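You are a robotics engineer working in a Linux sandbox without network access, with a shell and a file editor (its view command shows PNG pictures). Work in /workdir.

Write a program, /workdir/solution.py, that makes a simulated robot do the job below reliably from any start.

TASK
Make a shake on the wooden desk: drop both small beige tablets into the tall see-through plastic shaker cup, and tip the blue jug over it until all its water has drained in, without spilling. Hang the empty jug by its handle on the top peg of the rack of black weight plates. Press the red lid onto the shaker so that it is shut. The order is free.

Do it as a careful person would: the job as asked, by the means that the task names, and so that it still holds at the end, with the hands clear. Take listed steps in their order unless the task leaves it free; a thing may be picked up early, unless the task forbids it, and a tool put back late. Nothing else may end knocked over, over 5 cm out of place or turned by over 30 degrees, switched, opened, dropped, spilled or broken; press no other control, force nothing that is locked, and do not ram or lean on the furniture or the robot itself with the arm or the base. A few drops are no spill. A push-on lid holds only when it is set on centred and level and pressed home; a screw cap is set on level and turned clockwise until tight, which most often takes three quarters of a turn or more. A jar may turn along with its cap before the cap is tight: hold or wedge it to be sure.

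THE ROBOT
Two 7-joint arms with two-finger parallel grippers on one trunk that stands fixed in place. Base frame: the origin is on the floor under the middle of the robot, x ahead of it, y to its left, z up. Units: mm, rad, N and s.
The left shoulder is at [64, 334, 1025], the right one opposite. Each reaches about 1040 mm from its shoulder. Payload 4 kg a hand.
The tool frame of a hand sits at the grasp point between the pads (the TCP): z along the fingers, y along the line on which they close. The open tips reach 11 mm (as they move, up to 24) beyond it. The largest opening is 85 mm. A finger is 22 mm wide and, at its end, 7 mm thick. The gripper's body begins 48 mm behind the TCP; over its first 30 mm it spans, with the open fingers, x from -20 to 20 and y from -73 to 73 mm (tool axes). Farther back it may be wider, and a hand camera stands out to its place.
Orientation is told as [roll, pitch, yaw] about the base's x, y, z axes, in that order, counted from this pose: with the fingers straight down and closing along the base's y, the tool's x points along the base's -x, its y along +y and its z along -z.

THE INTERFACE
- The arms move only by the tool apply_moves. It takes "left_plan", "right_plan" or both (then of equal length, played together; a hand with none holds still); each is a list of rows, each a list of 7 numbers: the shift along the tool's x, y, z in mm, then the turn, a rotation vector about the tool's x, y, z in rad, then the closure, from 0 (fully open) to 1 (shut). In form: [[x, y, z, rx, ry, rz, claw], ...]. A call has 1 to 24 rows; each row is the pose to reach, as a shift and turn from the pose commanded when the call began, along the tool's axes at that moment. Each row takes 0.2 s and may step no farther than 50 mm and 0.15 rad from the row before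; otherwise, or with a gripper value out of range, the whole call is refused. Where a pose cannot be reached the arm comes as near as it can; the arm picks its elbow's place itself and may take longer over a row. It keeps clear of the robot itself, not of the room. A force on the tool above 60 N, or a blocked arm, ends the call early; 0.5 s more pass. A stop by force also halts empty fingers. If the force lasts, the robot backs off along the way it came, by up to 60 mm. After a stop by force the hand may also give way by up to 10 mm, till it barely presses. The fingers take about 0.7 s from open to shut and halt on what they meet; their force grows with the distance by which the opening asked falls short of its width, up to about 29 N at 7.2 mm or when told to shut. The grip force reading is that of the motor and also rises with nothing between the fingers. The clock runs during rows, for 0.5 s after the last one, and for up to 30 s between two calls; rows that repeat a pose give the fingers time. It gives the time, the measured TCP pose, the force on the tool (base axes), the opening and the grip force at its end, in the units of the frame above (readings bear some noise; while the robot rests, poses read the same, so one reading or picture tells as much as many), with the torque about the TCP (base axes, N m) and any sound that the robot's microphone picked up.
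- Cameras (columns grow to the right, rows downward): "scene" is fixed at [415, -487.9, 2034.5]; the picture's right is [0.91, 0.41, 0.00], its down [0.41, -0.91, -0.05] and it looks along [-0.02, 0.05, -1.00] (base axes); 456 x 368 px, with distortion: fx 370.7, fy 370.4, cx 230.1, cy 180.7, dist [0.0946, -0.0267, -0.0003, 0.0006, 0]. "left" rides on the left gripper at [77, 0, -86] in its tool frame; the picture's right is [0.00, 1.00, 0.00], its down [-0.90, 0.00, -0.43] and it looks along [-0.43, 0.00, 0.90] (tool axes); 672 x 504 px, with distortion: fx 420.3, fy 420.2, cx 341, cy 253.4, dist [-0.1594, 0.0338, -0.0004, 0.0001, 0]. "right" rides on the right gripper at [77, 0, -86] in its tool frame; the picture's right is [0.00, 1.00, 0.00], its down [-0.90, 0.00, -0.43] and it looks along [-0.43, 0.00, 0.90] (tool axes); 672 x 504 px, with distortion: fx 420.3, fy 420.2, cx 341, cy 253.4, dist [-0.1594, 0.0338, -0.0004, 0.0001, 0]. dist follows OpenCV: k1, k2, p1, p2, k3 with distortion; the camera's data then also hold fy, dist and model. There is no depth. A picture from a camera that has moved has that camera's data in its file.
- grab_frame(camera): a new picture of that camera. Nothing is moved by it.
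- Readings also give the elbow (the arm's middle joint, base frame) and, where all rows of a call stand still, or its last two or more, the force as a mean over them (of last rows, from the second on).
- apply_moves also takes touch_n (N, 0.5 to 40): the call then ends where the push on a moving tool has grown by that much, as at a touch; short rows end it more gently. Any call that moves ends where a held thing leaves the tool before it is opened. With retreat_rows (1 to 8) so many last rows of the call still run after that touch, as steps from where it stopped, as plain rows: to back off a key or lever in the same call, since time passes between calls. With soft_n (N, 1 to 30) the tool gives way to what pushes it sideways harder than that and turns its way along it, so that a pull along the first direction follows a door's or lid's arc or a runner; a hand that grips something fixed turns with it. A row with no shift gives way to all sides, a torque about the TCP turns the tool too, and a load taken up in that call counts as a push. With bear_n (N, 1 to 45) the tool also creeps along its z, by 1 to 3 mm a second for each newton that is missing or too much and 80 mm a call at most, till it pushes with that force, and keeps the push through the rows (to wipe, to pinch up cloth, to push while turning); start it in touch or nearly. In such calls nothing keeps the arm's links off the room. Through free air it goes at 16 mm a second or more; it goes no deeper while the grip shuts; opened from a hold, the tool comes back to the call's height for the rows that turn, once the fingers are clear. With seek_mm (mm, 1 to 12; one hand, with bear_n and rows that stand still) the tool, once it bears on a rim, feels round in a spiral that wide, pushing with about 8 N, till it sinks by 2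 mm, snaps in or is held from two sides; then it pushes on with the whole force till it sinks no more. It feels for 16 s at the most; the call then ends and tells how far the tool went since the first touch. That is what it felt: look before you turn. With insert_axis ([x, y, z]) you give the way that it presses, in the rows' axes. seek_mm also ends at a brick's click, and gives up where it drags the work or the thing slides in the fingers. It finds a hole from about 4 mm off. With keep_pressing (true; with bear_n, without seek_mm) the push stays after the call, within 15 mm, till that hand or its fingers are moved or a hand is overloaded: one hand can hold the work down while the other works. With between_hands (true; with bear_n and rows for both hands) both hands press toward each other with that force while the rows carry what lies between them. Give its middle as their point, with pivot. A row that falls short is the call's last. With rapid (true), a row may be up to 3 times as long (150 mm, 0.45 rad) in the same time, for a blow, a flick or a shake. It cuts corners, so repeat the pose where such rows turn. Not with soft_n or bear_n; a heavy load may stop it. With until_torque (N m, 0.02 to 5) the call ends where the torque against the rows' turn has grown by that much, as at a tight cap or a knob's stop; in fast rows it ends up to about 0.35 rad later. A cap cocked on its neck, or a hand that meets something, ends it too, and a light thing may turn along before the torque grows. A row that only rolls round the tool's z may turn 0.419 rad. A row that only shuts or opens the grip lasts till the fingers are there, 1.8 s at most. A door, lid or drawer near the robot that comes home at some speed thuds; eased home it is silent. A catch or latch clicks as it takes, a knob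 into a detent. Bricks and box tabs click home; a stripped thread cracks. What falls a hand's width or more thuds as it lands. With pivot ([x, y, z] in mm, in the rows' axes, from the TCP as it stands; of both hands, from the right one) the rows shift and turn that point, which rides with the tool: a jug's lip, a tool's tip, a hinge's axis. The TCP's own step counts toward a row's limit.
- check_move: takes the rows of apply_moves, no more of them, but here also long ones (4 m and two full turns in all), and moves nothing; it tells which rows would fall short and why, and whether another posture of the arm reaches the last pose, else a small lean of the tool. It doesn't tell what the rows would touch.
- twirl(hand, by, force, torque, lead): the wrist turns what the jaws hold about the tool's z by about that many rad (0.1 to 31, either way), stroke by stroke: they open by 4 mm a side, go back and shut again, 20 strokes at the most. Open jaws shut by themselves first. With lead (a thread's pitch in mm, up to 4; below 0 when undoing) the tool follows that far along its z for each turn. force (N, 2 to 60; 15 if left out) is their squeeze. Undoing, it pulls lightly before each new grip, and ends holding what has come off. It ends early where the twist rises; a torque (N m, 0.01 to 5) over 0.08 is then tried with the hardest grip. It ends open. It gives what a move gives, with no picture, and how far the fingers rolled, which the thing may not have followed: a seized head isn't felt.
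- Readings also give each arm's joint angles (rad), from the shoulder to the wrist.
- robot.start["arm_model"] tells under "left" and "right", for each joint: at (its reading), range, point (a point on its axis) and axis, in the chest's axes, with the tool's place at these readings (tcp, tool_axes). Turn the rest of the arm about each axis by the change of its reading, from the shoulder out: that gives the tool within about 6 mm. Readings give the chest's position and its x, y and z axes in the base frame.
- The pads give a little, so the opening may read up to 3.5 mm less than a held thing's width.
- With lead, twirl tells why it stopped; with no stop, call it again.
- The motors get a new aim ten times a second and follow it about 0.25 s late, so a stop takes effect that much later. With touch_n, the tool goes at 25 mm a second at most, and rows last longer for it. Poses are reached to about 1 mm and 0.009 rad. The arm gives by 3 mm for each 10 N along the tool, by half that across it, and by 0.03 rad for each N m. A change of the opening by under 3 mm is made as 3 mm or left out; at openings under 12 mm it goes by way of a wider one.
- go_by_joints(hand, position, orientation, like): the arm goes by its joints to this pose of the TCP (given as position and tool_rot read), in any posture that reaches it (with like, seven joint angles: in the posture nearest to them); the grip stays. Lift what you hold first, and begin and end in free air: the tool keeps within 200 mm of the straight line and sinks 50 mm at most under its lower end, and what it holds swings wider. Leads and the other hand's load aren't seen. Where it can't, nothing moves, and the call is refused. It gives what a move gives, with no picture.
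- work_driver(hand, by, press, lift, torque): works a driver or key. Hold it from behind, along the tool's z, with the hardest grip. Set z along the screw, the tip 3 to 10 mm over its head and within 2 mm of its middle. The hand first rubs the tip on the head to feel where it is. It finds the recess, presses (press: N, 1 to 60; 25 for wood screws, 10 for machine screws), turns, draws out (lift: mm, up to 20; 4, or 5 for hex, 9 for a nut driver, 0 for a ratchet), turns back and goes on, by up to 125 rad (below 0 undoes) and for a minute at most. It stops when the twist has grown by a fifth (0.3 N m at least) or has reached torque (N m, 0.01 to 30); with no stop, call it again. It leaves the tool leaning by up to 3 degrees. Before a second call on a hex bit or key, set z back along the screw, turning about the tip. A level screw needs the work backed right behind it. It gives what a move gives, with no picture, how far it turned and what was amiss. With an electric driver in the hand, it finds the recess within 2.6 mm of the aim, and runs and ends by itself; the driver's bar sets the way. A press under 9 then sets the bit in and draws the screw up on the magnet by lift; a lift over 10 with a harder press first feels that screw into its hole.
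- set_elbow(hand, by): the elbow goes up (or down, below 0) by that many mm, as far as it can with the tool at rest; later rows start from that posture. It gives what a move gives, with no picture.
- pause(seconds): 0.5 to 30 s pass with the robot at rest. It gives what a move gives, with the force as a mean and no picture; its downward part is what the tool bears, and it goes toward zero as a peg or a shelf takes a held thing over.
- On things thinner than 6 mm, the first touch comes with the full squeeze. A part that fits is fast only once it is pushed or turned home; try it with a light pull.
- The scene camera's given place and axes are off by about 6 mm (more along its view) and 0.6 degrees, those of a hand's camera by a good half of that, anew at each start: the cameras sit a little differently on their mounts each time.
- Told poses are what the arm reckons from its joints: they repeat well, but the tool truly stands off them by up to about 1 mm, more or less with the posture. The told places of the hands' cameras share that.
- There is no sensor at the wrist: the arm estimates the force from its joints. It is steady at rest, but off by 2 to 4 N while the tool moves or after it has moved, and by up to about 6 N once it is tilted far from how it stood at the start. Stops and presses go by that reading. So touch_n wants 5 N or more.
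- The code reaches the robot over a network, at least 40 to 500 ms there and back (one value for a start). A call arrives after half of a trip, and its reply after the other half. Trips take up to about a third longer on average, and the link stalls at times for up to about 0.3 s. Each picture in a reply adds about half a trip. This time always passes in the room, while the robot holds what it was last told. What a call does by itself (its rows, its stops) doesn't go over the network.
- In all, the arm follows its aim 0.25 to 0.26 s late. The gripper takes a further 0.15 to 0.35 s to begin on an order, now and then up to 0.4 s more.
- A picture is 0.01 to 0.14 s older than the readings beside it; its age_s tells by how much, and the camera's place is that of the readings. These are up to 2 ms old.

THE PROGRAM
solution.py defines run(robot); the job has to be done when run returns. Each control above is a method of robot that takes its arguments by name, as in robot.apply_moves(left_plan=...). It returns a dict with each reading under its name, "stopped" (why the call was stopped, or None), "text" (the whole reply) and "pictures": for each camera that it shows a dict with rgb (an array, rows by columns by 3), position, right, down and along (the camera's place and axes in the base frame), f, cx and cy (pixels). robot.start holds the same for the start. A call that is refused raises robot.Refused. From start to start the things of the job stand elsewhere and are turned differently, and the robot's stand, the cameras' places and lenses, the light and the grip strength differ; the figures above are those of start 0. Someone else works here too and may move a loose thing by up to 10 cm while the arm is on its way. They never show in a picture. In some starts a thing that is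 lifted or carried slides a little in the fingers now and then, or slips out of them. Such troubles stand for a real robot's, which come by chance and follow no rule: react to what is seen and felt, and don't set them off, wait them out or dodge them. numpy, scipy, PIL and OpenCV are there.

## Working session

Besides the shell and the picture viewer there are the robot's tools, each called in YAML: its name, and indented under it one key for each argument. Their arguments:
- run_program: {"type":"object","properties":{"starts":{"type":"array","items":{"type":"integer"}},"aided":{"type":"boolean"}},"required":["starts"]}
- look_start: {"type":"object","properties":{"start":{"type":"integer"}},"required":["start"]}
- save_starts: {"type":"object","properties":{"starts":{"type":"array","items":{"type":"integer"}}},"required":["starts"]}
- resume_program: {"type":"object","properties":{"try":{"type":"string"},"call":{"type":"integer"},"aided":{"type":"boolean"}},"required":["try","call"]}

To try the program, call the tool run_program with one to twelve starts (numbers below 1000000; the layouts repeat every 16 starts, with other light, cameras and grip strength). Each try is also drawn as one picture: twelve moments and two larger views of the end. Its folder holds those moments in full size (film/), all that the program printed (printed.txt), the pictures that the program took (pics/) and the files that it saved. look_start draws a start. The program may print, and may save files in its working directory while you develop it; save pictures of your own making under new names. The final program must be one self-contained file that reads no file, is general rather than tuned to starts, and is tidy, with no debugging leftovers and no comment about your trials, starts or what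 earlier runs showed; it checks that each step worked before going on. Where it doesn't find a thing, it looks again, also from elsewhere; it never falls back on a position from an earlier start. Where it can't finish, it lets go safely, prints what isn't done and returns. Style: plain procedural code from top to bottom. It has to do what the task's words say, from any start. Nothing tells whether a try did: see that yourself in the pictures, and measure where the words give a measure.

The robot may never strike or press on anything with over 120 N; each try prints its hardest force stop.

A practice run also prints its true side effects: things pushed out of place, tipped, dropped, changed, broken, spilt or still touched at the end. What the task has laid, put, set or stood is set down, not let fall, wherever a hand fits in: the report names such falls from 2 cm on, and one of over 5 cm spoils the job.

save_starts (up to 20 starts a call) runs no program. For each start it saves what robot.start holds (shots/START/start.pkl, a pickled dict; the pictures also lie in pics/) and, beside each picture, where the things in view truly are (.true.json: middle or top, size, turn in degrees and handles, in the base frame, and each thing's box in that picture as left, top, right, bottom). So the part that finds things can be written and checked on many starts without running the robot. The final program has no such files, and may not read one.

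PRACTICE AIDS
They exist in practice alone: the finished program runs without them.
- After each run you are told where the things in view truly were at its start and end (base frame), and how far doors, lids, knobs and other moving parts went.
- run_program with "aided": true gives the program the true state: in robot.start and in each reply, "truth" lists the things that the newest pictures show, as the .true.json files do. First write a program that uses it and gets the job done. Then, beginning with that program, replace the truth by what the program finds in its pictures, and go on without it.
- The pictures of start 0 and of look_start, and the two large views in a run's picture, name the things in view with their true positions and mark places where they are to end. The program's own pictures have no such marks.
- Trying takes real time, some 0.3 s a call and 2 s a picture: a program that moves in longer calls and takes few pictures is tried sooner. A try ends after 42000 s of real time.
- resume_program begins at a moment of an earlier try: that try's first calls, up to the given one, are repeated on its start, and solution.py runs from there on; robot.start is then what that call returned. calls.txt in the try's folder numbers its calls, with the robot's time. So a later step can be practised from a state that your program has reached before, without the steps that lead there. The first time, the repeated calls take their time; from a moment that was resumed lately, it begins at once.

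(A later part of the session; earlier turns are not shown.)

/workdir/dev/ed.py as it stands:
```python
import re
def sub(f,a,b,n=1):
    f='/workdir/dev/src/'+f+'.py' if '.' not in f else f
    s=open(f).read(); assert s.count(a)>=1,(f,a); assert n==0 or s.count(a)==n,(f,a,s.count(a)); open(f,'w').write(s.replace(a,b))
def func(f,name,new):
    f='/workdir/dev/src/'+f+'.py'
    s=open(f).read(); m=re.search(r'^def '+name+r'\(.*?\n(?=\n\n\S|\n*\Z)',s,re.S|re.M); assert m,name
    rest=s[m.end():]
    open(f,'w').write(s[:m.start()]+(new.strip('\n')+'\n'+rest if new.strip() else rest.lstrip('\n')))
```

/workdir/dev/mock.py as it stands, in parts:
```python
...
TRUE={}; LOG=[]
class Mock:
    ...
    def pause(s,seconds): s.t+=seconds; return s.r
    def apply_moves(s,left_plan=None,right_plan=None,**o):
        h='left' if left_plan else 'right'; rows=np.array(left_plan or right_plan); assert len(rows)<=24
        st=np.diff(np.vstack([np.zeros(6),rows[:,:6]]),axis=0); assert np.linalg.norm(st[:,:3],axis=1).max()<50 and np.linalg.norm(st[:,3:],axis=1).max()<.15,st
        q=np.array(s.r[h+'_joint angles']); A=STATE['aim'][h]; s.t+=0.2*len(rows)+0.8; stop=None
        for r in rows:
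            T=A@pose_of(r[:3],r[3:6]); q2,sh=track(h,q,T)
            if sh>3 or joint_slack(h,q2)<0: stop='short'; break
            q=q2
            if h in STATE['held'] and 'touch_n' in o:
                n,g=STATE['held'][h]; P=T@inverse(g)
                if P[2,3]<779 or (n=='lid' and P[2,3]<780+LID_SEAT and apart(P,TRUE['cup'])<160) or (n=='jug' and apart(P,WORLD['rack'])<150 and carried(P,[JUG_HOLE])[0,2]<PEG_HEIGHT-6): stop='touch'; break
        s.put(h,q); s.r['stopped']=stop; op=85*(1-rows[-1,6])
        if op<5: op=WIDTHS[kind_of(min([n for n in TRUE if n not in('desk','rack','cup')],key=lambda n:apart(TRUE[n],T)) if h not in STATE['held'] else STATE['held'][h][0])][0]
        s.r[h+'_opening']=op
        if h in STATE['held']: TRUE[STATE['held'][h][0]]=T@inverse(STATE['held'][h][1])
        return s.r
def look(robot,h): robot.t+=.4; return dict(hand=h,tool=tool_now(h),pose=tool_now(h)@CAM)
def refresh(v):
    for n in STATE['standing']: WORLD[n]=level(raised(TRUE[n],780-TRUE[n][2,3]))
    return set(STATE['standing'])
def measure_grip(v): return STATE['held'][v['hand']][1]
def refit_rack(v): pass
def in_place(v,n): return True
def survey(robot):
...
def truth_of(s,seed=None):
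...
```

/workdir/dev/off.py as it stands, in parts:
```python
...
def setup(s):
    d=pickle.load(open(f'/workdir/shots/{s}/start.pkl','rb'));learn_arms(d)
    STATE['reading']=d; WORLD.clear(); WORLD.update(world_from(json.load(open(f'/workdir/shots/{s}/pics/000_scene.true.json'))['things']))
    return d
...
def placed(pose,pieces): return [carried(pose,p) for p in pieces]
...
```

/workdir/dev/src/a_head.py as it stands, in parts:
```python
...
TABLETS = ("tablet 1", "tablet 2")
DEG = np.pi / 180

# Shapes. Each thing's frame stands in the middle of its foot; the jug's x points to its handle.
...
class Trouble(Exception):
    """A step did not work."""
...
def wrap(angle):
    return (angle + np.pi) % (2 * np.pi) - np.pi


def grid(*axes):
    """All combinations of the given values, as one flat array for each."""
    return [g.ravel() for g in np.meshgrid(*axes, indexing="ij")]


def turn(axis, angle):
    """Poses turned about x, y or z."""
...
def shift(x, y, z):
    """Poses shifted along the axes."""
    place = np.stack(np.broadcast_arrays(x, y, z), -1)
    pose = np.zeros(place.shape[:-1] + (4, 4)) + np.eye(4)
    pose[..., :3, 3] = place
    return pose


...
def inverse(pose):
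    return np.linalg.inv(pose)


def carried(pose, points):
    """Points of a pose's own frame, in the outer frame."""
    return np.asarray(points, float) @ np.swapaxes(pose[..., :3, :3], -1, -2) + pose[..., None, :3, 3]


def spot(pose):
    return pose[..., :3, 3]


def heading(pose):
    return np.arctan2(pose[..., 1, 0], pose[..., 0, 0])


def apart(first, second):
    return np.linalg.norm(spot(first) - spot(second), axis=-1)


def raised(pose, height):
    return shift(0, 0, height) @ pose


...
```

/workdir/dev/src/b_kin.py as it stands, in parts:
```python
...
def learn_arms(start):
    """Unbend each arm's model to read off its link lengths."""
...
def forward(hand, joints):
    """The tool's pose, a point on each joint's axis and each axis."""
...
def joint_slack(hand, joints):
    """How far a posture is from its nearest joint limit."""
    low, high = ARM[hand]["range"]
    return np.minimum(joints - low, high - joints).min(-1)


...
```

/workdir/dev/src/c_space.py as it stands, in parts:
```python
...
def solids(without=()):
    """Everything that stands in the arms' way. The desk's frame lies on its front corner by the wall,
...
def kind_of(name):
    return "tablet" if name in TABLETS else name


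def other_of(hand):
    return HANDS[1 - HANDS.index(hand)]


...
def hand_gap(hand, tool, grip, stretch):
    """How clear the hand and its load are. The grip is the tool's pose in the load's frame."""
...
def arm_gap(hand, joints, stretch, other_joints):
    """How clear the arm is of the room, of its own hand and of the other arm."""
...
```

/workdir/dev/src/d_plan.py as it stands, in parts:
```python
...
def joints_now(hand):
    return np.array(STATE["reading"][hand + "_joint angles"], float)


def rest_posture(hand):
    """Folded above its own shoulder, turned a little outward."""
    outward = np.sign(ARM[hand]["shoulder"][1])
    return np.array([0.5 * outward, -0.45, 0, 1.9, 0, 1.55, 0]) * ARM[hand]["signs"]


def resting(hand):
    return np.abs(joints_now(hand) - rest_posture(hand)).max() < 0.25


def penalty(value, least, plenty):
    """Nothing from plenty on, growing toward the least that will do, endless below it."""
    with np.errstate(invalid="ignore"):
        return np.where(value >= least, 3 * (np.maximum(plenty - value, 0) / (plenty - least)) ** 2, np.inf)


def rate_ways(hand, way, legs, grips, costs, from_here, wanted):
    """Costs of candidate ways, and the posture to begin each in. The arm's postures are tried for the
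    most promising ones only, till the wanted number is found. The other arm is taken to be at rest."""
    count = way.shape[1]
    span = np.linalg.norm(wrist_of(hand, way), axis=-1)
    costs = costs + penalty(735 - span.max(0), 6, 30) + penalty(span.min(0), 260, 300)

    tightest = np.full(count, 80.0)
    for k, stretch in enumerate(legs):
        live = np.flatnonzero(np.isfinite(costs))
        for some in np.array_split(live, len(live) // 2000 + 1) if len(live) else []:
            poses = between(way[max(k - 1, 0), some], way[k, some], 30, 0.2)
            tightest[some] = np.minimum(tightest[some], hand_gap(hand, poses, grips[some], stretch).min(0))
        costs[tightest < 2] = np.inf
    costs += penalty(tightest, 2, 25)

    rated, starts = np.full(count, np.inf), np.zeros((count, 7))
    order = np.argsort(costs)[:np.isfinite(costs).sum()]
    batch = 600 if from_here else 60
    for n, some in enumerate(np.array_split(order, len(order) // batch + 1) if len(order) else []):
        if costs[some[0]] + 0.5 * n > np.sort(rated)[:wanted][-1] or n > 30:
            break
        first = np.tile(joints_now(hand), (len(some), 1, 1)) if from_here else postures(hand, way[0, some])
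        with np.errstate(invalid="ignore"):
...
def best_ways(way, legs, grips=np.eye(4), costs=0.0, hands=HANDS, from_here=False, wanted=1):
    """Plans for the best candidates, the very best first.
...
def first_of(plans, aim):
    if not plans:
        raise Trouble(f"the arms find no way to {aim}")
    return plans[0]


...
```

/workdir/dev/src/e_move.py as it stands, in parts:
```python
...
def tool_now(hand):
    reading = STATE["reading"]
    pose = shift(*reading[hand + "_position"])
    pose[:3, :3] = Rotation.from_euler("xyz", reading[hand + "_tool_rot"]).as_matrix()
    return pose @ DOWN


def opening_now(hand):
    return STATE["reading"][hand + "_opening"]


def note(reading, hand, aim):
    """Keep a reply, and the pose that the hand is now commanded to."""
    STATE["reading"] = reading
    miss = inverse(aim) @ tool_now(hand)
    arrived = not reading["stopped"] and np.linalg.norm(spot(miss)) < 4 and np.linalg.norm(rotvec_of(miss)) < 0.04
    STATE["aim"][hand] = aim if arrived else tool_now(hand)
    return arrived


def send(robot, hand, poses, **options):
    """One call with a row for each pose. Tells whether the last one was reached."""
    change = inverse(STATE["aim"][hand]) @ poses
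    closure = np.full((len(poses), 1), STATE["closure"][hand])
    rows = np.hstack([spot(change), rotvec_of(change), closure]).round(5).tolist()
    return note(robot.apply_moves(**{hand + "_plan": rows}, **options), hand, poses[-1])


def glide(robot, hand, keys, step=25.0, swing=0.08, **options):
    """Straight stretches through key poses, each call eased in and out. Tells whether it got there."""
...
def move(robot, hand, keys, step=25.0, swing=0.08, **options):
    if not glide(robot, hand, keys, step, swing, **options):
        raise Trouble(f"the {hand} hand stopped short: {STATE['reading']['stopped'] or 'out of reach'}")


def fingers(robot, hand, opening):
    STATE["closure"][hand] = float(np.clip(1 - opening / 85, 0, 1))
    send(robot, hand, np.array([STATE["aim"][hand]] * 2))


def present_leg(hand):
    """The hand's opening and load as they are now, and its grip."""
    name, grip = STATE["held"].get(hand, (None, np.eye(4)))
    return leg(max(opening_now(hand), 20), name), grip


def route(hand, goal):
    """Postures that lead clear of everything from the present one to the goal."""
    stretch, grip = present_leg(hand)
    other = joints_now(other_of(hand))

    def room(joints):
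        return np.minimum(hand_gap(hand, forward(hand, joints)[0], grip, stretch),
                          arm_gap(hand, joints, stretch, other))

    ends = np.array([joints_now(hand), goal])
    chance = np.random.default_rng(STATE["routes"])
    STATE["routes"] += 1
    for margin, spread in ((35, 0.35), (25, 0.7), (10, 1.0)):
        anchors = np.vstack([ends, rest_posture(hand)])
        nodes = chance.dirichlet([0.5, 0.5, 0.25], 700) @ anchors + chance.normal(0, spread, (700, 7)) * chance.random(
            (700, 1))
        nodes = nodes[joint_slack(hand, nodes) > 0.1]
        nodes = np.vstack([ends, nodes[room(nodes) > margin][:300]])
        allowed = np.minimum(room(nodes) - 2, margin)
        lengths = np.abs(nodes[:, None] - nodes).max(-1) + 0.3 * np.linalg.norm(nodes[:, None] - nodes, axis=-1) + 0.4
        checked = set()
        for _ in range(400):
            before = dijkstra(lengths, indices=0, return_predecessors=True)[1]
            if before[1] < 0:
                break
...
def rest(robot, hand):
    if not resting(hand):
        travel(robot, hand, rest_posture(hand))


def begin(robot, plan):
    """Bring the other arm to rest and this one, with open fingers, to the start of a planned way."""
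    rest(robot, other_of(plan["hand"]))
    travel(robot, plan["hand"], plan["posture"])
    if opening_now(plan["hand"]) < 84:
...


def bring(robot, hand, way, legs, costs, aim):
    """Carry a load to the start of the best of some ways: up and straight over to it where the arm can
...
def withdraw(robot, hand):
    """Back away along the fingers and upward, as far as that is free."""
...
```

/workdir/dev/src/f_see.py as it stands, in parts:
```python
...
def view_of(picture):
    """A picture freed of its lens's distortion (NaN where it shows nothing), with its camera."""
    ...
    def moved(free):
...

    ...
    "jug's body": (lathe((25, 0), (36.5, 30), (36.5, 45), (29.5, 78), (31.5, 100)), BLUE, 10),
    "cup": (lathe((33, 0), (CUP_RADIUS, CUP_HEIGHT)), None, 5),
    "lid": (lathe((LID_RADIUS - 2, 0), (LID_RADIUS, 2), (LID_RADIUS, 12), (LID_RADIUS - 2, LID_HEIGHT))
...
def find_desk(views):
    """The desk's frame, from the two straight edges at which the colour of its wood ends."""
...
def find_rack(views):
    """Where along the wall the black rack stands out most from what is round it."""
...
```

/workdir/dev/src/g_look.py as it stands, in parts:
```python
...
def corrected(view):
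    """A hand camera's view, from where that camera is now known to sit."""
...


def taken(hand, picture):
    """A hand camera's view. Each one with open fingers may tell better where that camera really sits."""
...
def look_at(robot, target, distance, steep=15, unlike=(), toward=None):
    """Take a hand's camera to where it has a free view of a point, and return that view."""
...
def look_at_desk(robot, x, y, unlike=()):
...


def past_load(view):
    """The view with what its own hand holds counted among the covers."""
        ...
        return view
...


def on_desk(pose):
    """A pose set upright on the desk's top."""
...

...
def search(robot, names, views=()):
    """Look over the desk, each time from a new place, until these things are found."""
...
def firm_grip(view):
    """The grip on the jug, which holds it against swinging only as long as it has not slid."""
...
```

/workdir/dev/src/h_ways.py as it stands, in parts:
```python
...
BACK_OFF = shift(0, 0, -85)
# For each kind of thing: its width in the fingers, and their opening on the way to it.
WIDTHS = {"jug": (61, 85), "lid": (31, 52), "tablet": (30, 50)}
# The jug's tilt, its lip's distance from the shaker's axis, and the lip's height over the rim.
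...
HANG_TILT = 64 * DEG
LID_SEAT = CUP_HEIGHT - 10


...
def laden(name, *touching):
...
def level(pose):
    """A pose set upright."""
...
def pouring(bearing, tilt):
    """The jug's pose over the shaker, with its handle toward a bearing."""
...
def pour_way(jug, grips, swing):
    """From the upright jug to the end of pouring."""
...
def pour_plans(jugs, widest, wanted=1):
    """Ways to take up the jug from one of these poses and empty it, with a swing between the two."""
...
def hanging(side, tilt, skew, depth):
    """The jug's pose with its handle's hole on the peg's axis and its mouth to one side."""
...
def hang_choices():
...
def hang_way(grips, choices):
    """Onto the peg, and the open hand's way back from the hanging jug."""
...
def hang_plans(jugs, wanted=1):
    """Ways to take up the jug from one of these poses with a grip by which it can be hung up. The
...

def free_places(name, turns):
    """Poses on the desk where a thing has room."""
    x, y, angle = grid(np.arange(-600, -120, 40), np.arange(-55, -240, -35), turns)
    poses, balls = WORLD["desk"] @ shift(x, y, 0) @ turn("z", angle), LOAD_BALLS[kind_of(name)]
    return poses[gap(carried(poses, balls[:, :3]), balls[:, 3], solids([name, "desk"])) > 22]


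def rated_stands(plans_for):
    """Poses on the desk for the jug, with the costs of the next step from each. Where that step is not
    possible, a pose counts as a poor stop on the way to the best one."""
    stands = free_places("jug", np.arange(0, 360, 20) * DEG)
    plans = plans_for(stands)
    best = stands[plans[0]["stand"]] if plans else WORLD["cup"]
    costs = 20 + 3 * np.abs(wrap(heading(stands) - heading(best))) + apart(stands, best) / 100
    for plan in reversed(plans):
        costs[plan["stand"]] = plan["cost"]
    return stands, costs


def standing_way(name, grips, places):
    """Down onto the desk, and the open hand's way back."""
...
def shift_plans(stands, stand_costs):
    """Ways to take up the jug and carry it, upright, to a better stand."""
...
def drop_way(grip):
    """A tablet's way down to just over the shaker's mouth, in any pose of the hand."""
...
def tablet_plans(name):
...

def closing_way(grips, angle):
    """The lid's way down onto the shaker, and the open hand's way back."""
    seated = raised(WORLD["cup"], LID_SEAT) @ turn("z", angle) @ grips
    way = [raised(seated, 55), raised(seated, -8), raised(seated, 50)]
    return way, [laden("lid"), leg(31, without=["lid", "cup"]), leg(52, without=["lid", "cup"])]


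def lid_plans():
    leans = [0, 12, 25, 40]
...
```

```bash
cd /workdir && python3 - <<'E'
exec(open('/workdir/dev/ed.py').read())
sub('h_ways','''# For each kind of thing: its width in the fingers, and their opening on the way to it.
WIDTHS = {"jug": (61, 85), "lid": (31, 52), "tablet": (30, 50)}''','''# For each kind of thing: its width in the fingers, their opening on the way to it, and the opening to ask
# for a grip. The tablets are soft and bear only a light one.
WIDTHS = {"jug": (61, 85, 0), "lid": (31, 52, 0), "tablet": (30, 50, 27.3)}''')
sub('h_ways','LID_SEAT = CUP_HEIGHT - 10\n','')
func('h_ways','closing_way','''
def closing_way(grips, angle):
    """The lid's way from where the camera sees the whole rim past it down onto the shaker, and the open
    hand's way back."""
    seated = raised(WORLD["cup"], CUP_HEIGHT) @ turn("z", angle) @ grips
    way = [raised(seated, -38) @ shift(-51, 0, -118), raised(seated, 30), raised(seated, -8), raised(seated, 50)]
    return way, [laden("lid"), laden("lid"), leg(31, without=["lid", "cup"]), leg(52, without=["lid", "cup"])]
''')
func('h_ways','rated_stands','''
def rated_stands(stands, plans_for):
    """The cost of the jug's next step from each pose on the desk. Where that step is not possible, a pose
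    counts as a poor stop on the way to the best one."""
    plans = plans_for(stands) if len(stands) else []
    best = stands[plans[0]["stand"]] if plans else WORLD["cup"]
    costs = 20 + 3 * np.abs(wrap(heading(stands) - heading(best))) + apart(stands, best) / 100
    for plan in reversed(plans):
        costs[plan["stand"]] = plan["cost"]
    return costs
''')
func('h_ways','free_places','''
def free_places(name):
    """Poses on the desk where a thing has room."""
    x, y, angle = grid(np.arange(-600, -120, 40), np.arange(-55, -240, -35), np.arange(0, 360, 20) * DEG)
    poses, balls = WORLD["desk"] @ shift(x, y, 0) @ turn("z", angle), LOAD_BALLS[kind_of(name)]
    return poses[gap(carried(poses, balls[:, :3]), balls[:, 3], solids([name, "desk"])) > 22]
''')
sub('d_plan','''    costs += penalty(tightest, 2, 25)
''','''    costs += penalty(tightest, 2, 25) + STATE["doubt"] * STATE["chance"].random(count)
''')
sub('d_plan','''    most promising ones only, till the wanted number is found. The other arm is taken to be at rest."""''','''    most promising ones only, till the wanted number is found. The other arm is taken to be at rest.
    After a failure chance has a say, so that the same way is not tried over and over."""''')
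sub('e_move','''    ends = np.array([joints_now(hand), goal])
    chance = np.random.default_rng(STATE["routes"])
    STATE["routes"] += 1
''','''    ends, chance = np.array([joints_now(hand), goal]), STATE["chance"]
''')
sub('e_move','''        nodes = chance.dirichlet([0.5, 0.5, 0.25], 700) @ anchors + chance.normal(0, spread, (700, 7)) * chance.random(
            (700, 1))
''','''        nodes = chance.dirichlet([0.5, 0.5, 0.25], 700) @ anchors
        nodes += chance.normal(0, spread, (700, 7)) * chance.random((700, 1))
''')
sub('e_move','''    STATE["reading"] = reading
''','''    STATE["reading"] = reading
    STATE["heard"] += "".join(line for line in reading["text"].splitlines() if line.startswith("heard"))
''')
E
cat > dev/src/i_steps.py <<'E'
# ---------------------------------------------------------------- taking up and setting down

def holds(hand, name):
    return abs(opening_now(hand) - WIDTHS[kind_of(name)][0]) < 7 and STATE["reading"][hand + "_grip_force"] > 0.7


def close_on(robot, hand, name, grip):
    """From the last look to the grip. Where that fails, the hand comes back open."""
    (_, opening, squeeze), target = WIDTHS[kind_of(name)], WORLD[name] @ grip
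    STATE["closure"][hand] = 1 - opening / 85
    move(robot, hand, [target @ BACK_OFF], 10)
    for back in (35, 0):
        if not (glide(robot, hand, [target @ shift(0, 0, -back)], 8, touch_n=8) and in_place(look(robot, hand), name)):
            break
    else:
        fingers(robot, hand, squeeze)
        if holds(hand, name):
            STATE["held"][hand], STATE["first grip"] = (name, grip), grip
            STATE["standing"].remove(name)
            return True
        fingers(robot, hand, opening)
    move(robot, hand, [target @ BACK_OFF], 10)
    return False


def take(robot, name, plans_for):
    """Go to a thing, look at it from close by and grip it. Where it is not as it was, plan anew."""
    for _ in range(5):
        search(robot, [name, "cup"])
        plan, planned = first_of(plans_for(), f"take the {name}"), WORLD[name]
        hand = plan["hand"]
        begin(robot, plan)
        seen = name in refresh(look(robot, hand))
        if seen and apart(planned, WORLD[name]) < 12 and abs(wrap(heading(planned) - heading(WORLD[name]))) < 0.15:
            if close_on(robot, hand, name, plan["grip"]):
                return plan
            seen = name in refresh(look(robot, hand))
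        withdraw(robot, hand)
        if not seen:
            del WORLD[name]
        STATE["doubt"] += 0.7
    raise Trouble(f"the {name} could not be gripped")


def let_go(robot, hand):
    name, grip = STATE["held"].pop(hand)
    WORLD[name] = tool_now(hand) @ inverse(grip)
    fingers(robot, hand, WIDTHS[kind_of(name)][1])


def set_down(robot, hand, place):
    """Lower the load from just over a place until the desk bears it, and leave it there."""
    name, grip = STATE["held"][hand]
    for height in (35, 20):
        move(robot, hand, [raised(place, height) @ grip], 10, 0.05)
        if name not in TABLETS:
            grip = measure_grip(look(robot, hand))
    if glide(robot, hand, [raised(place, 6) @ grip], 4, touch_n=7):
        glide(robot, hand, [raised(place, -8) @ grip], 1.2, touch_n=6)
    if spot(tool_now(hand) @ inverse(grip))[2] > DESK_HEIGHT + 9:
        move(robot, hand, [raised(place, 35) @ grip], 10, 0.05)
        raise Trouble(f"something lies where the {name} was to stand")
    let_go(robot, hand)
    STATE["standing"].add(name)
    WORLD[name] = place
    move(robot, hand, [STATE["aim"][hand] @ BACK_OFF], 10)
    refresh(look(robot, hand))


def put_down(robot, hand, places, costs):
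    name, grip = STATE["held"][hand]
    plan = bring(robot, hand, *standing_way(name, grip, places), costs, f"set the {name} down")
    set_down(robot, hand, places[plan["index"]])


def carry_jug(robot, plan, count):
    """Lift the jug that was just gripped, see how it hangs, and follow so many keys of the plan."""
    hand, keys = plan["hand"], plan["way"][2:] @ inverse(plan["grip"])
    move(robot, hand, [raised(STATE["aim"][hand], 20)], 6)
    move(robot, hand, keys[:count] @ firm_grip(look(robot, hand)), *GENTLY)
    return keys


def take_jug(robot, plans_for, stand_plans):
    """Take up the jug for its next step. Where it stands badly for that, it is first stood otherwise."""
    for _ in range(4):
        search(robot, ["jug", "cup"])
        if plans_for():
            break
        stands = free_places("jug")
        costs = rated_stands(stands, stand_plans)
        plan = take(robot, "jug", lambda: shift_plans(stands, costs))
        set_down(robot, plan["hand"], carry_jug(robot, plan, 4)[4])
    return take(robot, "jug", plans_for)


def sight_cup(robot, hand):
    """See the shaker past the load, if need be from farther back. Tells how far it was moved."""
    planned = WORLD["cup"]
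    if "cup" in refresh(look(robot, hand)):
        return apart(planned, WORLD["cup"])
    withdraw(robot, hand)
    if "cup" in refresh(look(robot, hand)):
        return np.inf
    STATE["missed"].add("cup")
    raise Trouble("the shaker is not where it was")


def over_cup(robot, hand, way_for, aim):
    """Bring the load over the shaker, as that stands now. Returns the rest of the way."""
    for _ in range(4):
        planned = WORLD["cup"]
        plan = bring(robot, hand, *way_for(), aim)
        if sight_cup(robot, hand) < 12:
            return dict(plan, way=shift(*(spot(WORLD["cup"]) - spot(planned))) @ plan["way"])
        STATE["doubt"] += 0.7
    raise Trouble("the shaker does not stay in place")


# ---------------------------------------------------------------- the steps of the job

def drop_tablet(robot, name):
    def mind_tablet():
        if not holds(hand, name):
            raise Trouble("it slipped out of the fingers")

    plan = take(robot, name, lambda: tablet_plans(name))
    hand = plan["hand"]
    move(robot, hand, [STATE["aim"][hand] @ BACK_OFF], 15)
    mind_tablet()
    above, over = over_cup(robot, hand, lambda: drop_way(plan["grip"]), "the shaker")["way"]
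    move(robot, hand, [above, over], 10, touch_n=8)
    mind_tablet()
    let_go(robot, hand)
    del WORLD[name]
    move(robot, hand, [above], 15)
    STATE["standing"].add(name)
    if name in refresh(look(robot, hand)):
        raise Trouble("it lies beside the shaker")
    STATE["standing"].remove(name)
    return True


def tilt_of(hand):
    return np.arccos(min((tool_now(hand) @ inverse(STATE["held"][hand][1]))[2, 2], 1)) / DEG


def tip(robot, hand, bearing):
    """Tip the jug stage by stage, each time minding how it now sits in the fingers, and right it again.
    Returns the tilt at which it was left to drain."""
    less = np.array([0, 4, 8, 12])
    try:
        for stage in POUR_STAGES[1:, 0]:
            view, planned = look(robot, hand), WORLD["cup"]
            grip = firm_grip(view)
            if stage < 40 and "cup" in refresh(view) and apart(planned, WORLD["cup"]) > 10:
                raise Trouble("the shaker was moved")
            goals = pouring(bearing, stage - less) @ grip
            for plan in best_ways([goals], [laden("jug", "cup")], grip, 3.0 * less, [hand], True):
                move(robot, hand, plan["way"], 10, 0.035)
        robot.pause(seconds=2.5)
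        measure_grip(look(robot, hand))
        return tilt_of(hand)
    finally:
        if holds(hand, "jug"):
            tilts = [tilt for tilt in POUR_STAGES[::-1, 0] if tilt < tilt_of(hand) - 3] or [0]
            glide(robot, hand, raised(pouring(bearing, np.array(tilts)), 10) @ STATE["held"][hand][1], *GENTLY)


def pour(robot):
    plan = take_jug(robot, lambda: pour_plans(WORLD["jug"][None], WIDEST_SWING),
                    lambda stands: pour_plans(stands, 0.5, 60))
    hand = plan["hand"]
    bearing = heading(carry_jug(robot, plan, 3)[2])
    for _ in range(3):
        if sight_cup(robot, hand) < 12:
            break
        grip, swing = STATE["held"][hand][1], np.arange(-180, 181, 15) * DEG
        jug = STATE["aim"][hand] @ inverse(grip)
        way = first_of(best_ways(*pour_way(jug, grip, swing), grip, 0.0, [hand], True), "the shaker")["way"]
        move(robot, hand, way[:3], *GENTLY)
        bearing = heading(way[2] @ inverse(grip))
    else:
        raise Trouble("the shaker does not stay in place")
    if tip(robot, hand, bearing) < DRAINING_TILT:
        raise Trouble("the jug could not be tipped far enough")
    grip = measure_grip(look(robot, hand))
    STATE["done"].add("pour")
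    stands = free_places("jug")
    reached = best_ways(*standing_way("jug", grip, stands), grip, 0.0, [hand], wanted=len(stands))
    stands = stands[[plan["index"] for plan in reached]]
    put_down(robot, hand, stands, rated_stands(stands, lambda stands: hang_plans(stands, 100)))
    return True


def thread(robot, hand, attitude, depth):
    """Slide the handle over the peg and lower it till the peg bears it. Where it meets something on
    the way, or nothing below, it is drawn off again."""
    for distance in (-25, -15):
        view = look(robot, hand)
        grip = firm_grip(view)
        rack, share = fit(view, "peg", WORLD["rack"], (3, 1.5, 1.5, 0, 0, 0), covers=past_load(view)["covers"])
        if share > 0.45:
            WORLD["rack"] = rack
        move(robot, hand, [hanging(*attitude, distance) @ grip], 8, 0.05)
    hung = hanging(*attitude, depth) @ grip
    if glide(robot, hand, [hung], 4, touch_n=7):
        if not glide(robot, hand, [raised(hung, -16)], 0.8, touch_n=5) and holds(hand, "jug"):
            return True
        glide(robot, hand, [hung], 4)
    glide(robot, hand, [hanging(*attitude, -45) @ grip], 6)
    return False


def hang(robot):
    plan = take_jug(robot, lambda: hang_plans(WORLD["jug"][None]), lambda stands: hang_plans(stands, 100))
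    hand = plan["hand"]
    carry_jug(robot, plan, 1)
    choices, costs = hang_choices()
    plan = bring(robot, hand, *hang_way(STATE["held"][hand][1], choices), costs, "the peg")
    *attitude, depth = choices[plan["index"]]
    if not any(thread(robot, hand, attitude, depth) for _ in range(3)):
        raise Trouble("the handle did not go onto the peg")
    let_go(robot, hand)
    move(robot, hand, [STATE["aim"][hand] @ BACK_OFF], 8)
    jug, share = fit(look(robot, hand), "jug", WORLD["jug"], (4, 4, 4, 4, 10, 4), (30, 15, 6, 3))
    along, *across = carried(inverse(WORLD["rack"]) @ jug, [JUG_HOLE])[0]
    return share > 0.3 and along > 0 and np.hypot(*across) < 20


def press_lid(robot, hand):
    """Set the lid on centred and level, and press it. Where it does not snap home, it is lifted off."""
    grip, angles = measure_grip(look(robot, hand)), np.arange(0, 360, 15) * DEG
    plan = over_cup(robot, hand, lambda: (*closing_way(grip, angles), 0.0), "the shaker")
    seat = raised(WORLD["cup"], CUP_HEIGHT) @ turn("z", angles[plan["index"]])
    for height in (30, 10):
        grip = measure_grip(look(robot, hand))
        move(robot, hand, [raised(seat, height) @ grip], 8, 0.04)
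    STATE["heard"] = ""
    if not glide(robot, hand, [raised(seat, -8) @ grip], 1.0, touch_n=6):
        down = -STATE["aim"][hand][2, :3]
        send(robot, hand, np.array([STATE["aim"][hand]] * 15), bear_n=45, insert_axis=down.tolist())
    if "snap" in STATE["heard"]:
        return True
    glide(robot, hand, [raised(seat, 60) @ grip], 6)
    return False


def close_shaker(robot):
    hand = take(robot, "lid", lid_plans)["hand"]
    move(robot, hand, [raised(STATE["aim"][hand], 80)], 15)
    if not any(press_lid(robot, hand) for _ in range(3)):
        raise Trouble("the lid did not snap home")
    let_go(robot, hand)
    glide(robot, hand, [raised(STATE["aim"][hand], 70)], 10)
    return fit(look(robot, hand), "lid", raised(WORLD["cup"], CUP_HEIGHT), (4, 4, 2, 0, 0, 0), (20, 8, 3))[1] > 0.3


def recover(robot):
    """After a mishap: note what was lost, set down what is still held, and draw the hands back."""
    for hand in HANDS:
        for _ in range(3):
            name, grip = STATE["held"].get(hand, (None, None))
            if name and not holds(hand, name):
                let_go(robot, hand)
                STATE["standing"].add(name)
                STATE["missed"].add(name)
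            elif name:
                load = STATE["aim"][hand] @ inverse(grip)
                places = np.array([on_desk(WORLD[name]), *free_places(name)])
                try:
                    put_down(robot, hand, places, apart(places, load) / 100 + np.abs(wrap(heading(places) - heading(load))))
                except Trouble as trouble:
                    print(trouble)
                    STATE["doubt"] += 2
                    withdraw(robot, hand)
        if not resting(hand):
            withdraw(robot, hand)
    while STATE["missed"]:
        del WORLD[STATE["missed"].pop()]


def find_rack_closely(robot, views):
    """A close view that shows the plates on the top peg."""
    for distance in (260, 330, 290, 400):
        guess = WORLD["rack"] = find_rack(views)
        views = views + [look_at(robot, carried(guess, [(70, 0, 0)])[0], distance, 50, views[3:], heading(guess) + np.pi)]
        WORLD["rack"], share = fit(views[-1], "plates", guess, (15, 15, 0, 0, 0, 0), (35, 15, 6, 3), placed(guess, PEG))
        if share > 0.4:
            return views[-1]
    raise Trouble("cannot find the rack")


def survey(robot):
    """Find the desk, the rack and the things of the job."""
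    pictures = robot.start["pictures"]
    views = [view_of(pictures["scene"])] + [taken(hand, pictures[hand]) for hand in HANDS]
    WORLD["desk"] = find_desk(views)
    rack_view, near = find_rack_closely(robot, views), [look_at_desk(robot, -200, -100)]
    for x in (-480, -100, -350):
        near = [corrected(view) for view in near + [look_at_desk(robot, x, -100, near[1:])]]
        before, WORLD["desk"] = WORLD["desk"], find_desk(near)
        if apart(before, WORLD["desk"]) < 60:
            break
    else:
        raise Trouble("cannot find the desk's corner")
    guess = shift(*spot(WORLD["rack"])) @ turn("z", heading(WORLD["desk"]))
    WORLD["rack"] = fit(corrected(rack_view), "plates", guess, (6, 6, 0, 0, 0, 0), covers=placed(guess, PEG))[0]
    for view in near:
        refresh(view)
    try:
        search(robot, STATE["standing"], near)
    except Trouble as trouble:
        print(trouble)


def prepare(robot):
    learn_arms(robot.start)
    WORLD.clear()
    STATE.clear()
    STATE.update(reading=robot.start, heard="", held={}, done=set(), missed=set(), doubt=0.0,
                 standing={"cup", "jug", "lid", *TABLETS}, chance=np.random.default_rng(0))
    STATE["aim"] = {hand: tool_now(hand) for hand in HANDS}
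    STATE["mount"] = {hand: inverse(tool_now(hand)) @ view_of(robot.start["pictures"][hand])["pose"] for hand in HANDS}
    STATE["closure"] = {hand: 0.0 for hand in HANDS}
    STATE["offset"] = {hand: (0.35, np.zeros(3)) for hand in HANDS}


def attempt(robot, name, step, *arguments):
    """Carry out a step that is still to do. After a mishap it is tried again, a few times."""
    for tries in range(6):
        if name in STATE["done"] or STATE["held"]:
            return
        STATE["doubt"] = max(tries - 1, 0)
        try:
            if step(robot, *arguments):
                STATE["done"].add(name)
            return
        except Trouble as trouble:
            print(f"{name}: {trouble}")
            recover(robot)


def make_shake(robot):
    """A tablet that the jug keeps the hand from is left till the jug is gone."""
    survey(robot)
    for name in TABLETS:
        if name in WORLD and "cup" in WORLD and tablet_plans(name):
            attempt(robot, name, drop_tablet, name)
    attempt(robot, "pour", pour)
    if "pour" in STATE["done"]:
        attempt(robot, "hang", hang)
    for name in TABLETS:
        attempt(robot, name, drop_tablet, name)
    if STATE["done"] >= {"pour", *TABLETS}:
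        attempt(robot, "lid", close_shaker)
    for hand in HANDS:
        rest(robot, hand)


def run(robot):
    prepare(robot)
    try:
        make_shake(robot)
    except (Trouble, robot.Refused) as trouble:
        print(trouble)
        recover(robot)
    for name, words in JOB.items():
        if name not in STATE["done"]:
            print(f"not done: {words}")
E
python3 - <<'E'
exec(open('/workdir/dev/ed.py').read())
sub('a_head','''DEG = np.pi / 180
''','''JOB = {"tablet 1": "dropping the first tablet in", "tablet 2": "dropping the second tablet in",
       "pour": "pouring the water in", "hang": "hanging the jug up", "lid": "pressing the lid on"}
DEG = np.pi / 180
''')
sub('/workdir/dev/mock.py','LID_SEAT','CUP_HEIGHT')
sub('/workdir/dev/mock.py',"s.r['stopped']=stop; op=85*(1-rows[-1,6])","s.r['stopped']=stop; op=85*(1-rows[-1,6]); s.r[h+'_grip_force']=5*(op<28); s.r['text']='heard: snap'*('bear_n' in o)")
sub('/workdir/dev/mock.py',"def refit_rack(v): pass\n","def fit(v,k,g,*a,**o): return g,1.0\ndef past_load(v): return dict(covers=[])\n")
sub('/workdir/dev/mock.py',"    for n in STATE['standing']: WORLD[n]=level(raised(TRUE[n],780-TRUE[n][2,3]))\n    return set(STATE['standing'])","    S={n for n in STATE['standing'] if TRUE[n][2,3]<850}\n    for n in S: WORLD[n]=on_desk(TRUE[n])\n    return S")
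E
(OMP_NUM_THREADS=1 python3 dev/mock.py 0 1 2 3 4 5 6 7 > /tmp/m0.txt 2>&1 &  OMP_NUM_THREADS=1 python3 dev/mock.py 8 9 10 11 12 13 14 15 > /tmp/m1.txt 2>&1; wait); cat /tmp/m0.txt /tmp/m1.txt
```

```text
0 5 sim 262 cpu 8 tR225/0:2.6 >shaker:1.4 tR195/15:1.7 >shaker:2.6 jR0/30:1.4 tip122 >down:1.5 set[-360  -55] jR160/15:1.3 >peg:2.2 lR240/0:2.0 >shaker:0.5
1 5 sim 254 cpu 9 tR150/0:3.0 >shaker:1.4 tR135/30:1.9 >shaker:1.4 jR340/15:3.9 tip122 >down:1.5 set[-360  -55] jR160/15:1.4 >peg:2.0 lR240/0:2.0 >shaker:0.6
2 5 sim 255 cpu 9 tR330/0:4.1 >shaker:1.4 tR75/15:1.8 >shaker:1.5 jR0/15:2.0 tip122 >down:1.5 set[-360  -55] jR160/15:1.3 >peg:0.5 lR240/0:2.0 >shaker:0.6
3 5 sim 266 cpu 10 tR135/15:1.8 >shaker:1.7 tR60/30:3.1 >shaker:2.2 jR0/30:1.4 tip122 >down:1.6 set[-400  -55] jR160/15:1.4 >peg:1.0 lR240/0:2.1 >shaker:0.7
4 5 sim 262 cpu 8 tR135/0:4.0 >shaker:2.9 tR150/60:4.1 >shaker:1.6 jR340/30:1.3 tip122 >down:2.2 set[-400  -55] jR140/15:2.1 >peg:0.9 lR285/0:2.0 >shaker:0.3
5 5 sim 257 cpu 11 jR320/45:4.9 tip122 >down:2.7 set[-560 -125] jR160/30:2.0 >peg:1.3 tR105/30:2.8 >shaker:3.4 tR120/45:2.4 >shaker:1.5 lR150/12:2.4 >shaker:0.2
hang: no free route for the left arm
hang: no free route for the left arm
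hang: no free route for the left arm
hang: no free route for the left arm
hang: no free route for the left arm
hang: no free route for the left arm
tablet 2: the arms find no way to take the tablet 2
tablet 2: the arms find no way to take the tablet 2
tablet 2: the arms find no way to take the tablet 2
tablet 2: the arms find no way to take the tablet 2
tablet 2: the arms find no way to take the tablet 2
tablet 2: the arms find no way to take the tablet 2
not done: dropping the second tablet in
not done: hanging the jug up
not done: pressing the lid on
6 2 sim 415 cpu 48 tR210/30:5.4 >shaker:1.4 jR200/45:27.0 set[-360  -55] jR320/30:5.4 tip122 >down:8.6 set[-320  -55] jL180/60:8.4 >down:0.6 set[-320  -55] jL180/60:7.0 >down:0.6 set[-320  -55] jL180/60:7.8 >down:0.7 set[-320  -55] jL180/60:7.6 >down:1.1 set[-320  -55] jL180/60:9.7 >down:1.2 set[-320  -55] jL180/60:9.9 >down:0.9 set[-360  -55]
7 5 sim 258 cpu 6 tL75/60:5.3 >shaker:3.7 tL135/45:3.2 >shaker:2.0 jR340/45:3.4 tip122 >down:6.6 set[-360  -55] jR220/15:5.8 >peg:4.7 lR300/0:2.2 >shaker:0.6
8 5 sim 281 cpu 11 tR45/0:4.4 >shaker:1.4 tR120/30:1.9 >shaker:1.4 jR0/15:2.3 tip122 >down:1.6 set[-320  -55] jR160/15:1.5 >peg:1.6 lR300/0:2.6 >shaker:0.2
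9 5 sim 253 cpu 10 tR60/45:2.5 >shaker:1.4 tR120/15:1.7 >shaker:3.7 jR340/30:2.0 tip122 >down:1.7 set[-560 -125] jR140/0:1.7 >peg:0.5 lR285/0:2.0 >shaker:0.4
10 5 sim 298 cpu 12 tR75/30:2.3 >shaker:1.4 tR120/15:1.7 >shaker:1.5 jR180/0:2.3 set[-320  -55] jR0/30:1.5 tip122 >down:1.5 set[-320  -55] jR160/15:1.3 >peg:0.5 lR285/0:2.0 >shaker:0.9
11 5 sim 304 cpu 11 tL75/30:2.8 >shaker:2.1 tL120/60:3.9 >shaker:3.4 jL200/60:4.3 set[-400  -55] jR340/30:2.7 tip122 >down:5.4 set[-400  -55] jR220/15:5.2 >peg:3.8 lR150/12:3.0 >shaker:1.1
12 5 sim 242 cpu 5 tL60/45:3.5 >shaker:2.0 tL135/60:3.9 >shaker:2.1 jR40/45:4.7 tip122 >down:2.7 set[-360  -90] jR140/45:2.6 >peg:0.4 lR150/12:2.6 >shaker:0.2
13 5 sim 299 cpu 10 tL75/30:2.8 >shaker:2.1 tL120/60:4.1 >shaker:4.6 jR220/30:6.0 set[-360  -55] jR340/30:1.9 tip122 >down:3.5 set[-360  -55] jR220/15:3.3 >peg:1.9 lR285/0:2.0 >shaker:0.5
14 5 sim 254 cpu 8 tL90/60:6.6 >shaker:2.2 tL120/45:3.2 >shaker:2.0 jR40/45:4.5 tip122 >down:2.1 set[-360  -55] jR140/30:2.0 >peg:1.1 lR150/12:2.5 >shaker:0.2
15 5 sim 265 cpu 12 tR60/0:3.2 >shaker:1.8 tR75/0:1.6 >shaker:1.5 jR0/30:1.6 tip122 >down:1.6 set[-360  -55] jR160/15:1.4 >peg:1.6 lR315/0:3.4 >shaker:1.2
```

```bash
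cd /workdir && cat > dev/w10.py <<'E'
__name__='x'
exec(open('/workdir/dev/mock.py').read())
_route=route
def route(hand,goal):
    try: return _route(hand,goal)
    except Trouble:
        pickle.dump((dict(STATE),dict(WORLD),hand,goal),open('/tmp/route.pkl','wb'))
        st,g=present_leg(hand); o=joints_now(other_of(hand))
        for q in (joints_now(hand),goal,rest_posture(hand)):
            print(q,hand_gap(hand,forward(hand,q)[0],g,st),arm_gap(hand,q,st,o),spot(forward(hand,q)[0]),spot(inverse(WORLD['desk'])@forward(hand,q)[0]))
        print(ARM[hand]['range']); print(spot(WORLD['desk']),heading(WORLD['desk'])/DEG,spot(WORLD['rack']), 'shoulders in desk',carried(inverse(WORLD['desk']),[ARM[h]['shoulder'] for h in HANDS]))
        for n in ('cup','lid','tablet 2'): print(n,spot(inverse(WORLD['desk'])@WORLD[n]))
        raise SystemExit
d,W=truth_of(6); TRUE.update(W); run(Mock(d))
E
OMP_NUM_THREADS=1 python3 dev/w10.py
```

```text
[ 0.39  1.27  0.62  0.6  -1.69  1.21  1.6 ] 59.0 80.0 [811.8  -95.42 922.8 ] [-319.13  -53.5   142.8 ]
[-1.72  1.77 -1.2   2.28 -0.79  0.8   2.67] 17.501323699951172 80.0 [ 392.09  346.65 1081.26] [-303.32  555.87  301.26]
[-0.5  -0.45  0.    1.9   0.    1.55  0.  ] 10.789106369018555 75.00365557043588 [ 212.1   411.86 1134.96] [-384.48  729.26  354.96]
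[[-3.05 -2.2  -3.05  0.03 -3.05 -2.04 -3.05]
 [ 3.05  2.2   3.05  2.53  3.05  2.04  3.05]]
[999.63 168.07 780.  ] 45.0 [ 445.97  346.97 1119.5 ] shoulders in desk [[-1016.61   312.37   244.6 ]
 [ -549.92   779.06   244.6 ]]
cup [-511.73  -55.46    0.  ]
lid [-557. -221.    0.]
tablet 2 [-176.56 -154.46    0.  ]
```

look_start:
  start: 6

```text
time_s: 0.0
left_position: [368.1, 77.2, 1202.5]
left_tool_rot: [0.0, 0.0, 0.0]
left_force: [0.0, 0.0, 0.0]
left_moment: [0.0, 0.0, 0.0]
left_opening: 85.1
left_grip_force: 0.0
left_joint angles: [0.75, 0.222, 0.094, 1.101, -0.021, 1.819, 2.478]
left_elbow: [132.0, 270.0, 1435.0]
right_position: [308.5, -215.6, 1236.4]
right_tool_rot: [0.0, 0.0, 0.0]
right_force: [0.0, 0.0, 0.0]
right_moment: [0.0, 0.0, 0.0]
right_opening: 85.1
right_grip_force: 0.1
right_joint angles: [1.288, -0.108, 0.738, 1.319, 0.077, 1.902, 2.613]
right_elbow: [55.1, -371.0, 1444.0]
chest position: [-0.1, 0.1, 1024.6]
chest axes: [[1.0, 0.0, 0.0], [0.0, 1.0, 0.0], [0.0, 0.0, 1.0]]
pictures: runs/012_start6/pics/000_scene.png, runs/012_start6/pics/000_right.png, runs/012_start6/pics/000_left.png
```

```bash
cd /workdir && cat > dev/w11.py <<'E'
exec(open('/workdir/dev/off.py').read())
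setup(6); S,W,hand,goal=pickle.load(open('/tmp/route.pkl','rb')); STATE.update(S); WORLD.clear(); WORLD.update(W)
def route(hand, goal):
    """Postures that lead clear of everything from the present one to the goal."""
    stretch, grip = present_leg(hand)
    other = joints_now(other_of(hand))
    def room(joints):
        return np.minimum(hand_gap(hand, forward(hand, joints)[0], grip, stretch),
                          arm_gap(hand, joints, stretch, other))
    ends, chance = np.array([joints_now(hand), goal]), STATE["chance"]
    for margin, spread, power in ROUNDS:
        anchors = np.vstack([ends, rest_posture(hand)])
        nodes = chance.dirichlet([0.4, 0.4, 0.2], 1500) @ anchors
        nodes += chance.normal(0, spread, (1500, 7)) * chance.random((1500, 1))
        nodes = nodes[joint_slack(hand, nodes) > 0.1]
        nodes = np.vstack([ends, nodes[room(nodes) > margin][:400]])
        allowed = np.minimum(room(nodes) - 2, margin)
        lengths = (np.abs(nodes[:, None] - nodes).max(-1) + 0.3 * np.linalg.norm(nodes[:, None] - nodes, axis=-1))**power + 0.4
        checked = set()
        for it in range(150):
            before = dijkstra(lengths, indices=0, return_predecessors=True)[1]
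            if before[1] < 0:
                break
            chain = [1]
            while chain[0] != 0:
                chain.insert(0, before[chain[0]])
            fresh = [pair for pair in zip(chain, chain[1:]) if pair not in checked]
            if not fresh:
                print('  found',margin,it,len(chain),np.abs(np.diff(nodes[chain],axis=0)).max(1).sum().round(1))
                return nodes[chain[1:]]
            for i, j in fresh:
                span = np.abs(nodes[j] - nodes[i]).max()
                share = np.linspace(0, 1, int(span / 0.03) + 3)
                needed = np.minimum(margin, np.minimum(allowed[i] + 80 * span * share,
                                                       allowed[j] + 80 * span * (1 - share)))
                checked.add((i, j))
                if (room(nodes[i] + share[:, None] * (nodes[j] - nodes[i])) < needed).any():
                    lengths[i, j] = lengths[j, i] = 0
                    if BLAME: lengths[[i,j]]*=1.15; lengths[:,[i,j]]*=1.15
    print('  fail')
for BLAME in (0,1):
  for ROUNDS in ([(35,.35,1),(25,.7,2),(25,1.2,2),(12,1.2,2)],):
    print(BLAME,ROUNDS)
    for seed in range(5):
        STATE['chance']=np.random.default_rng(seed); t=time.time(); route(hand,goal); print('   %.1fs'%(time.time()-t))
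E
OMP_NUM_THREADS=1 python3 dev/w11.py
```

```text
0 [(35, 0.35, 1), (25, 0.7, 2), (25, 1.2, 2), (12, 1.2, 2)]
  fail
   5.5s
  fail
   5.6s
  found 25 80 8 3.3
   2.4s
  found 25 125 8 3.5
   2.6s
  found 25 141 9 3.7
   2.8s
1 [(35, 0.35, 1), (25, 0.7, 2), (25, 1.2, 2), (12, 1.2, 2)]
  found 25 77 9 4.0
   2.9s
  found 25 94 8 3.7
   3.0s
  found 25 116 9 4.2
   3.5s
  found 25 50 8 3.4
   2.6s
  found 25 89 7 3.6
   3.2s
```

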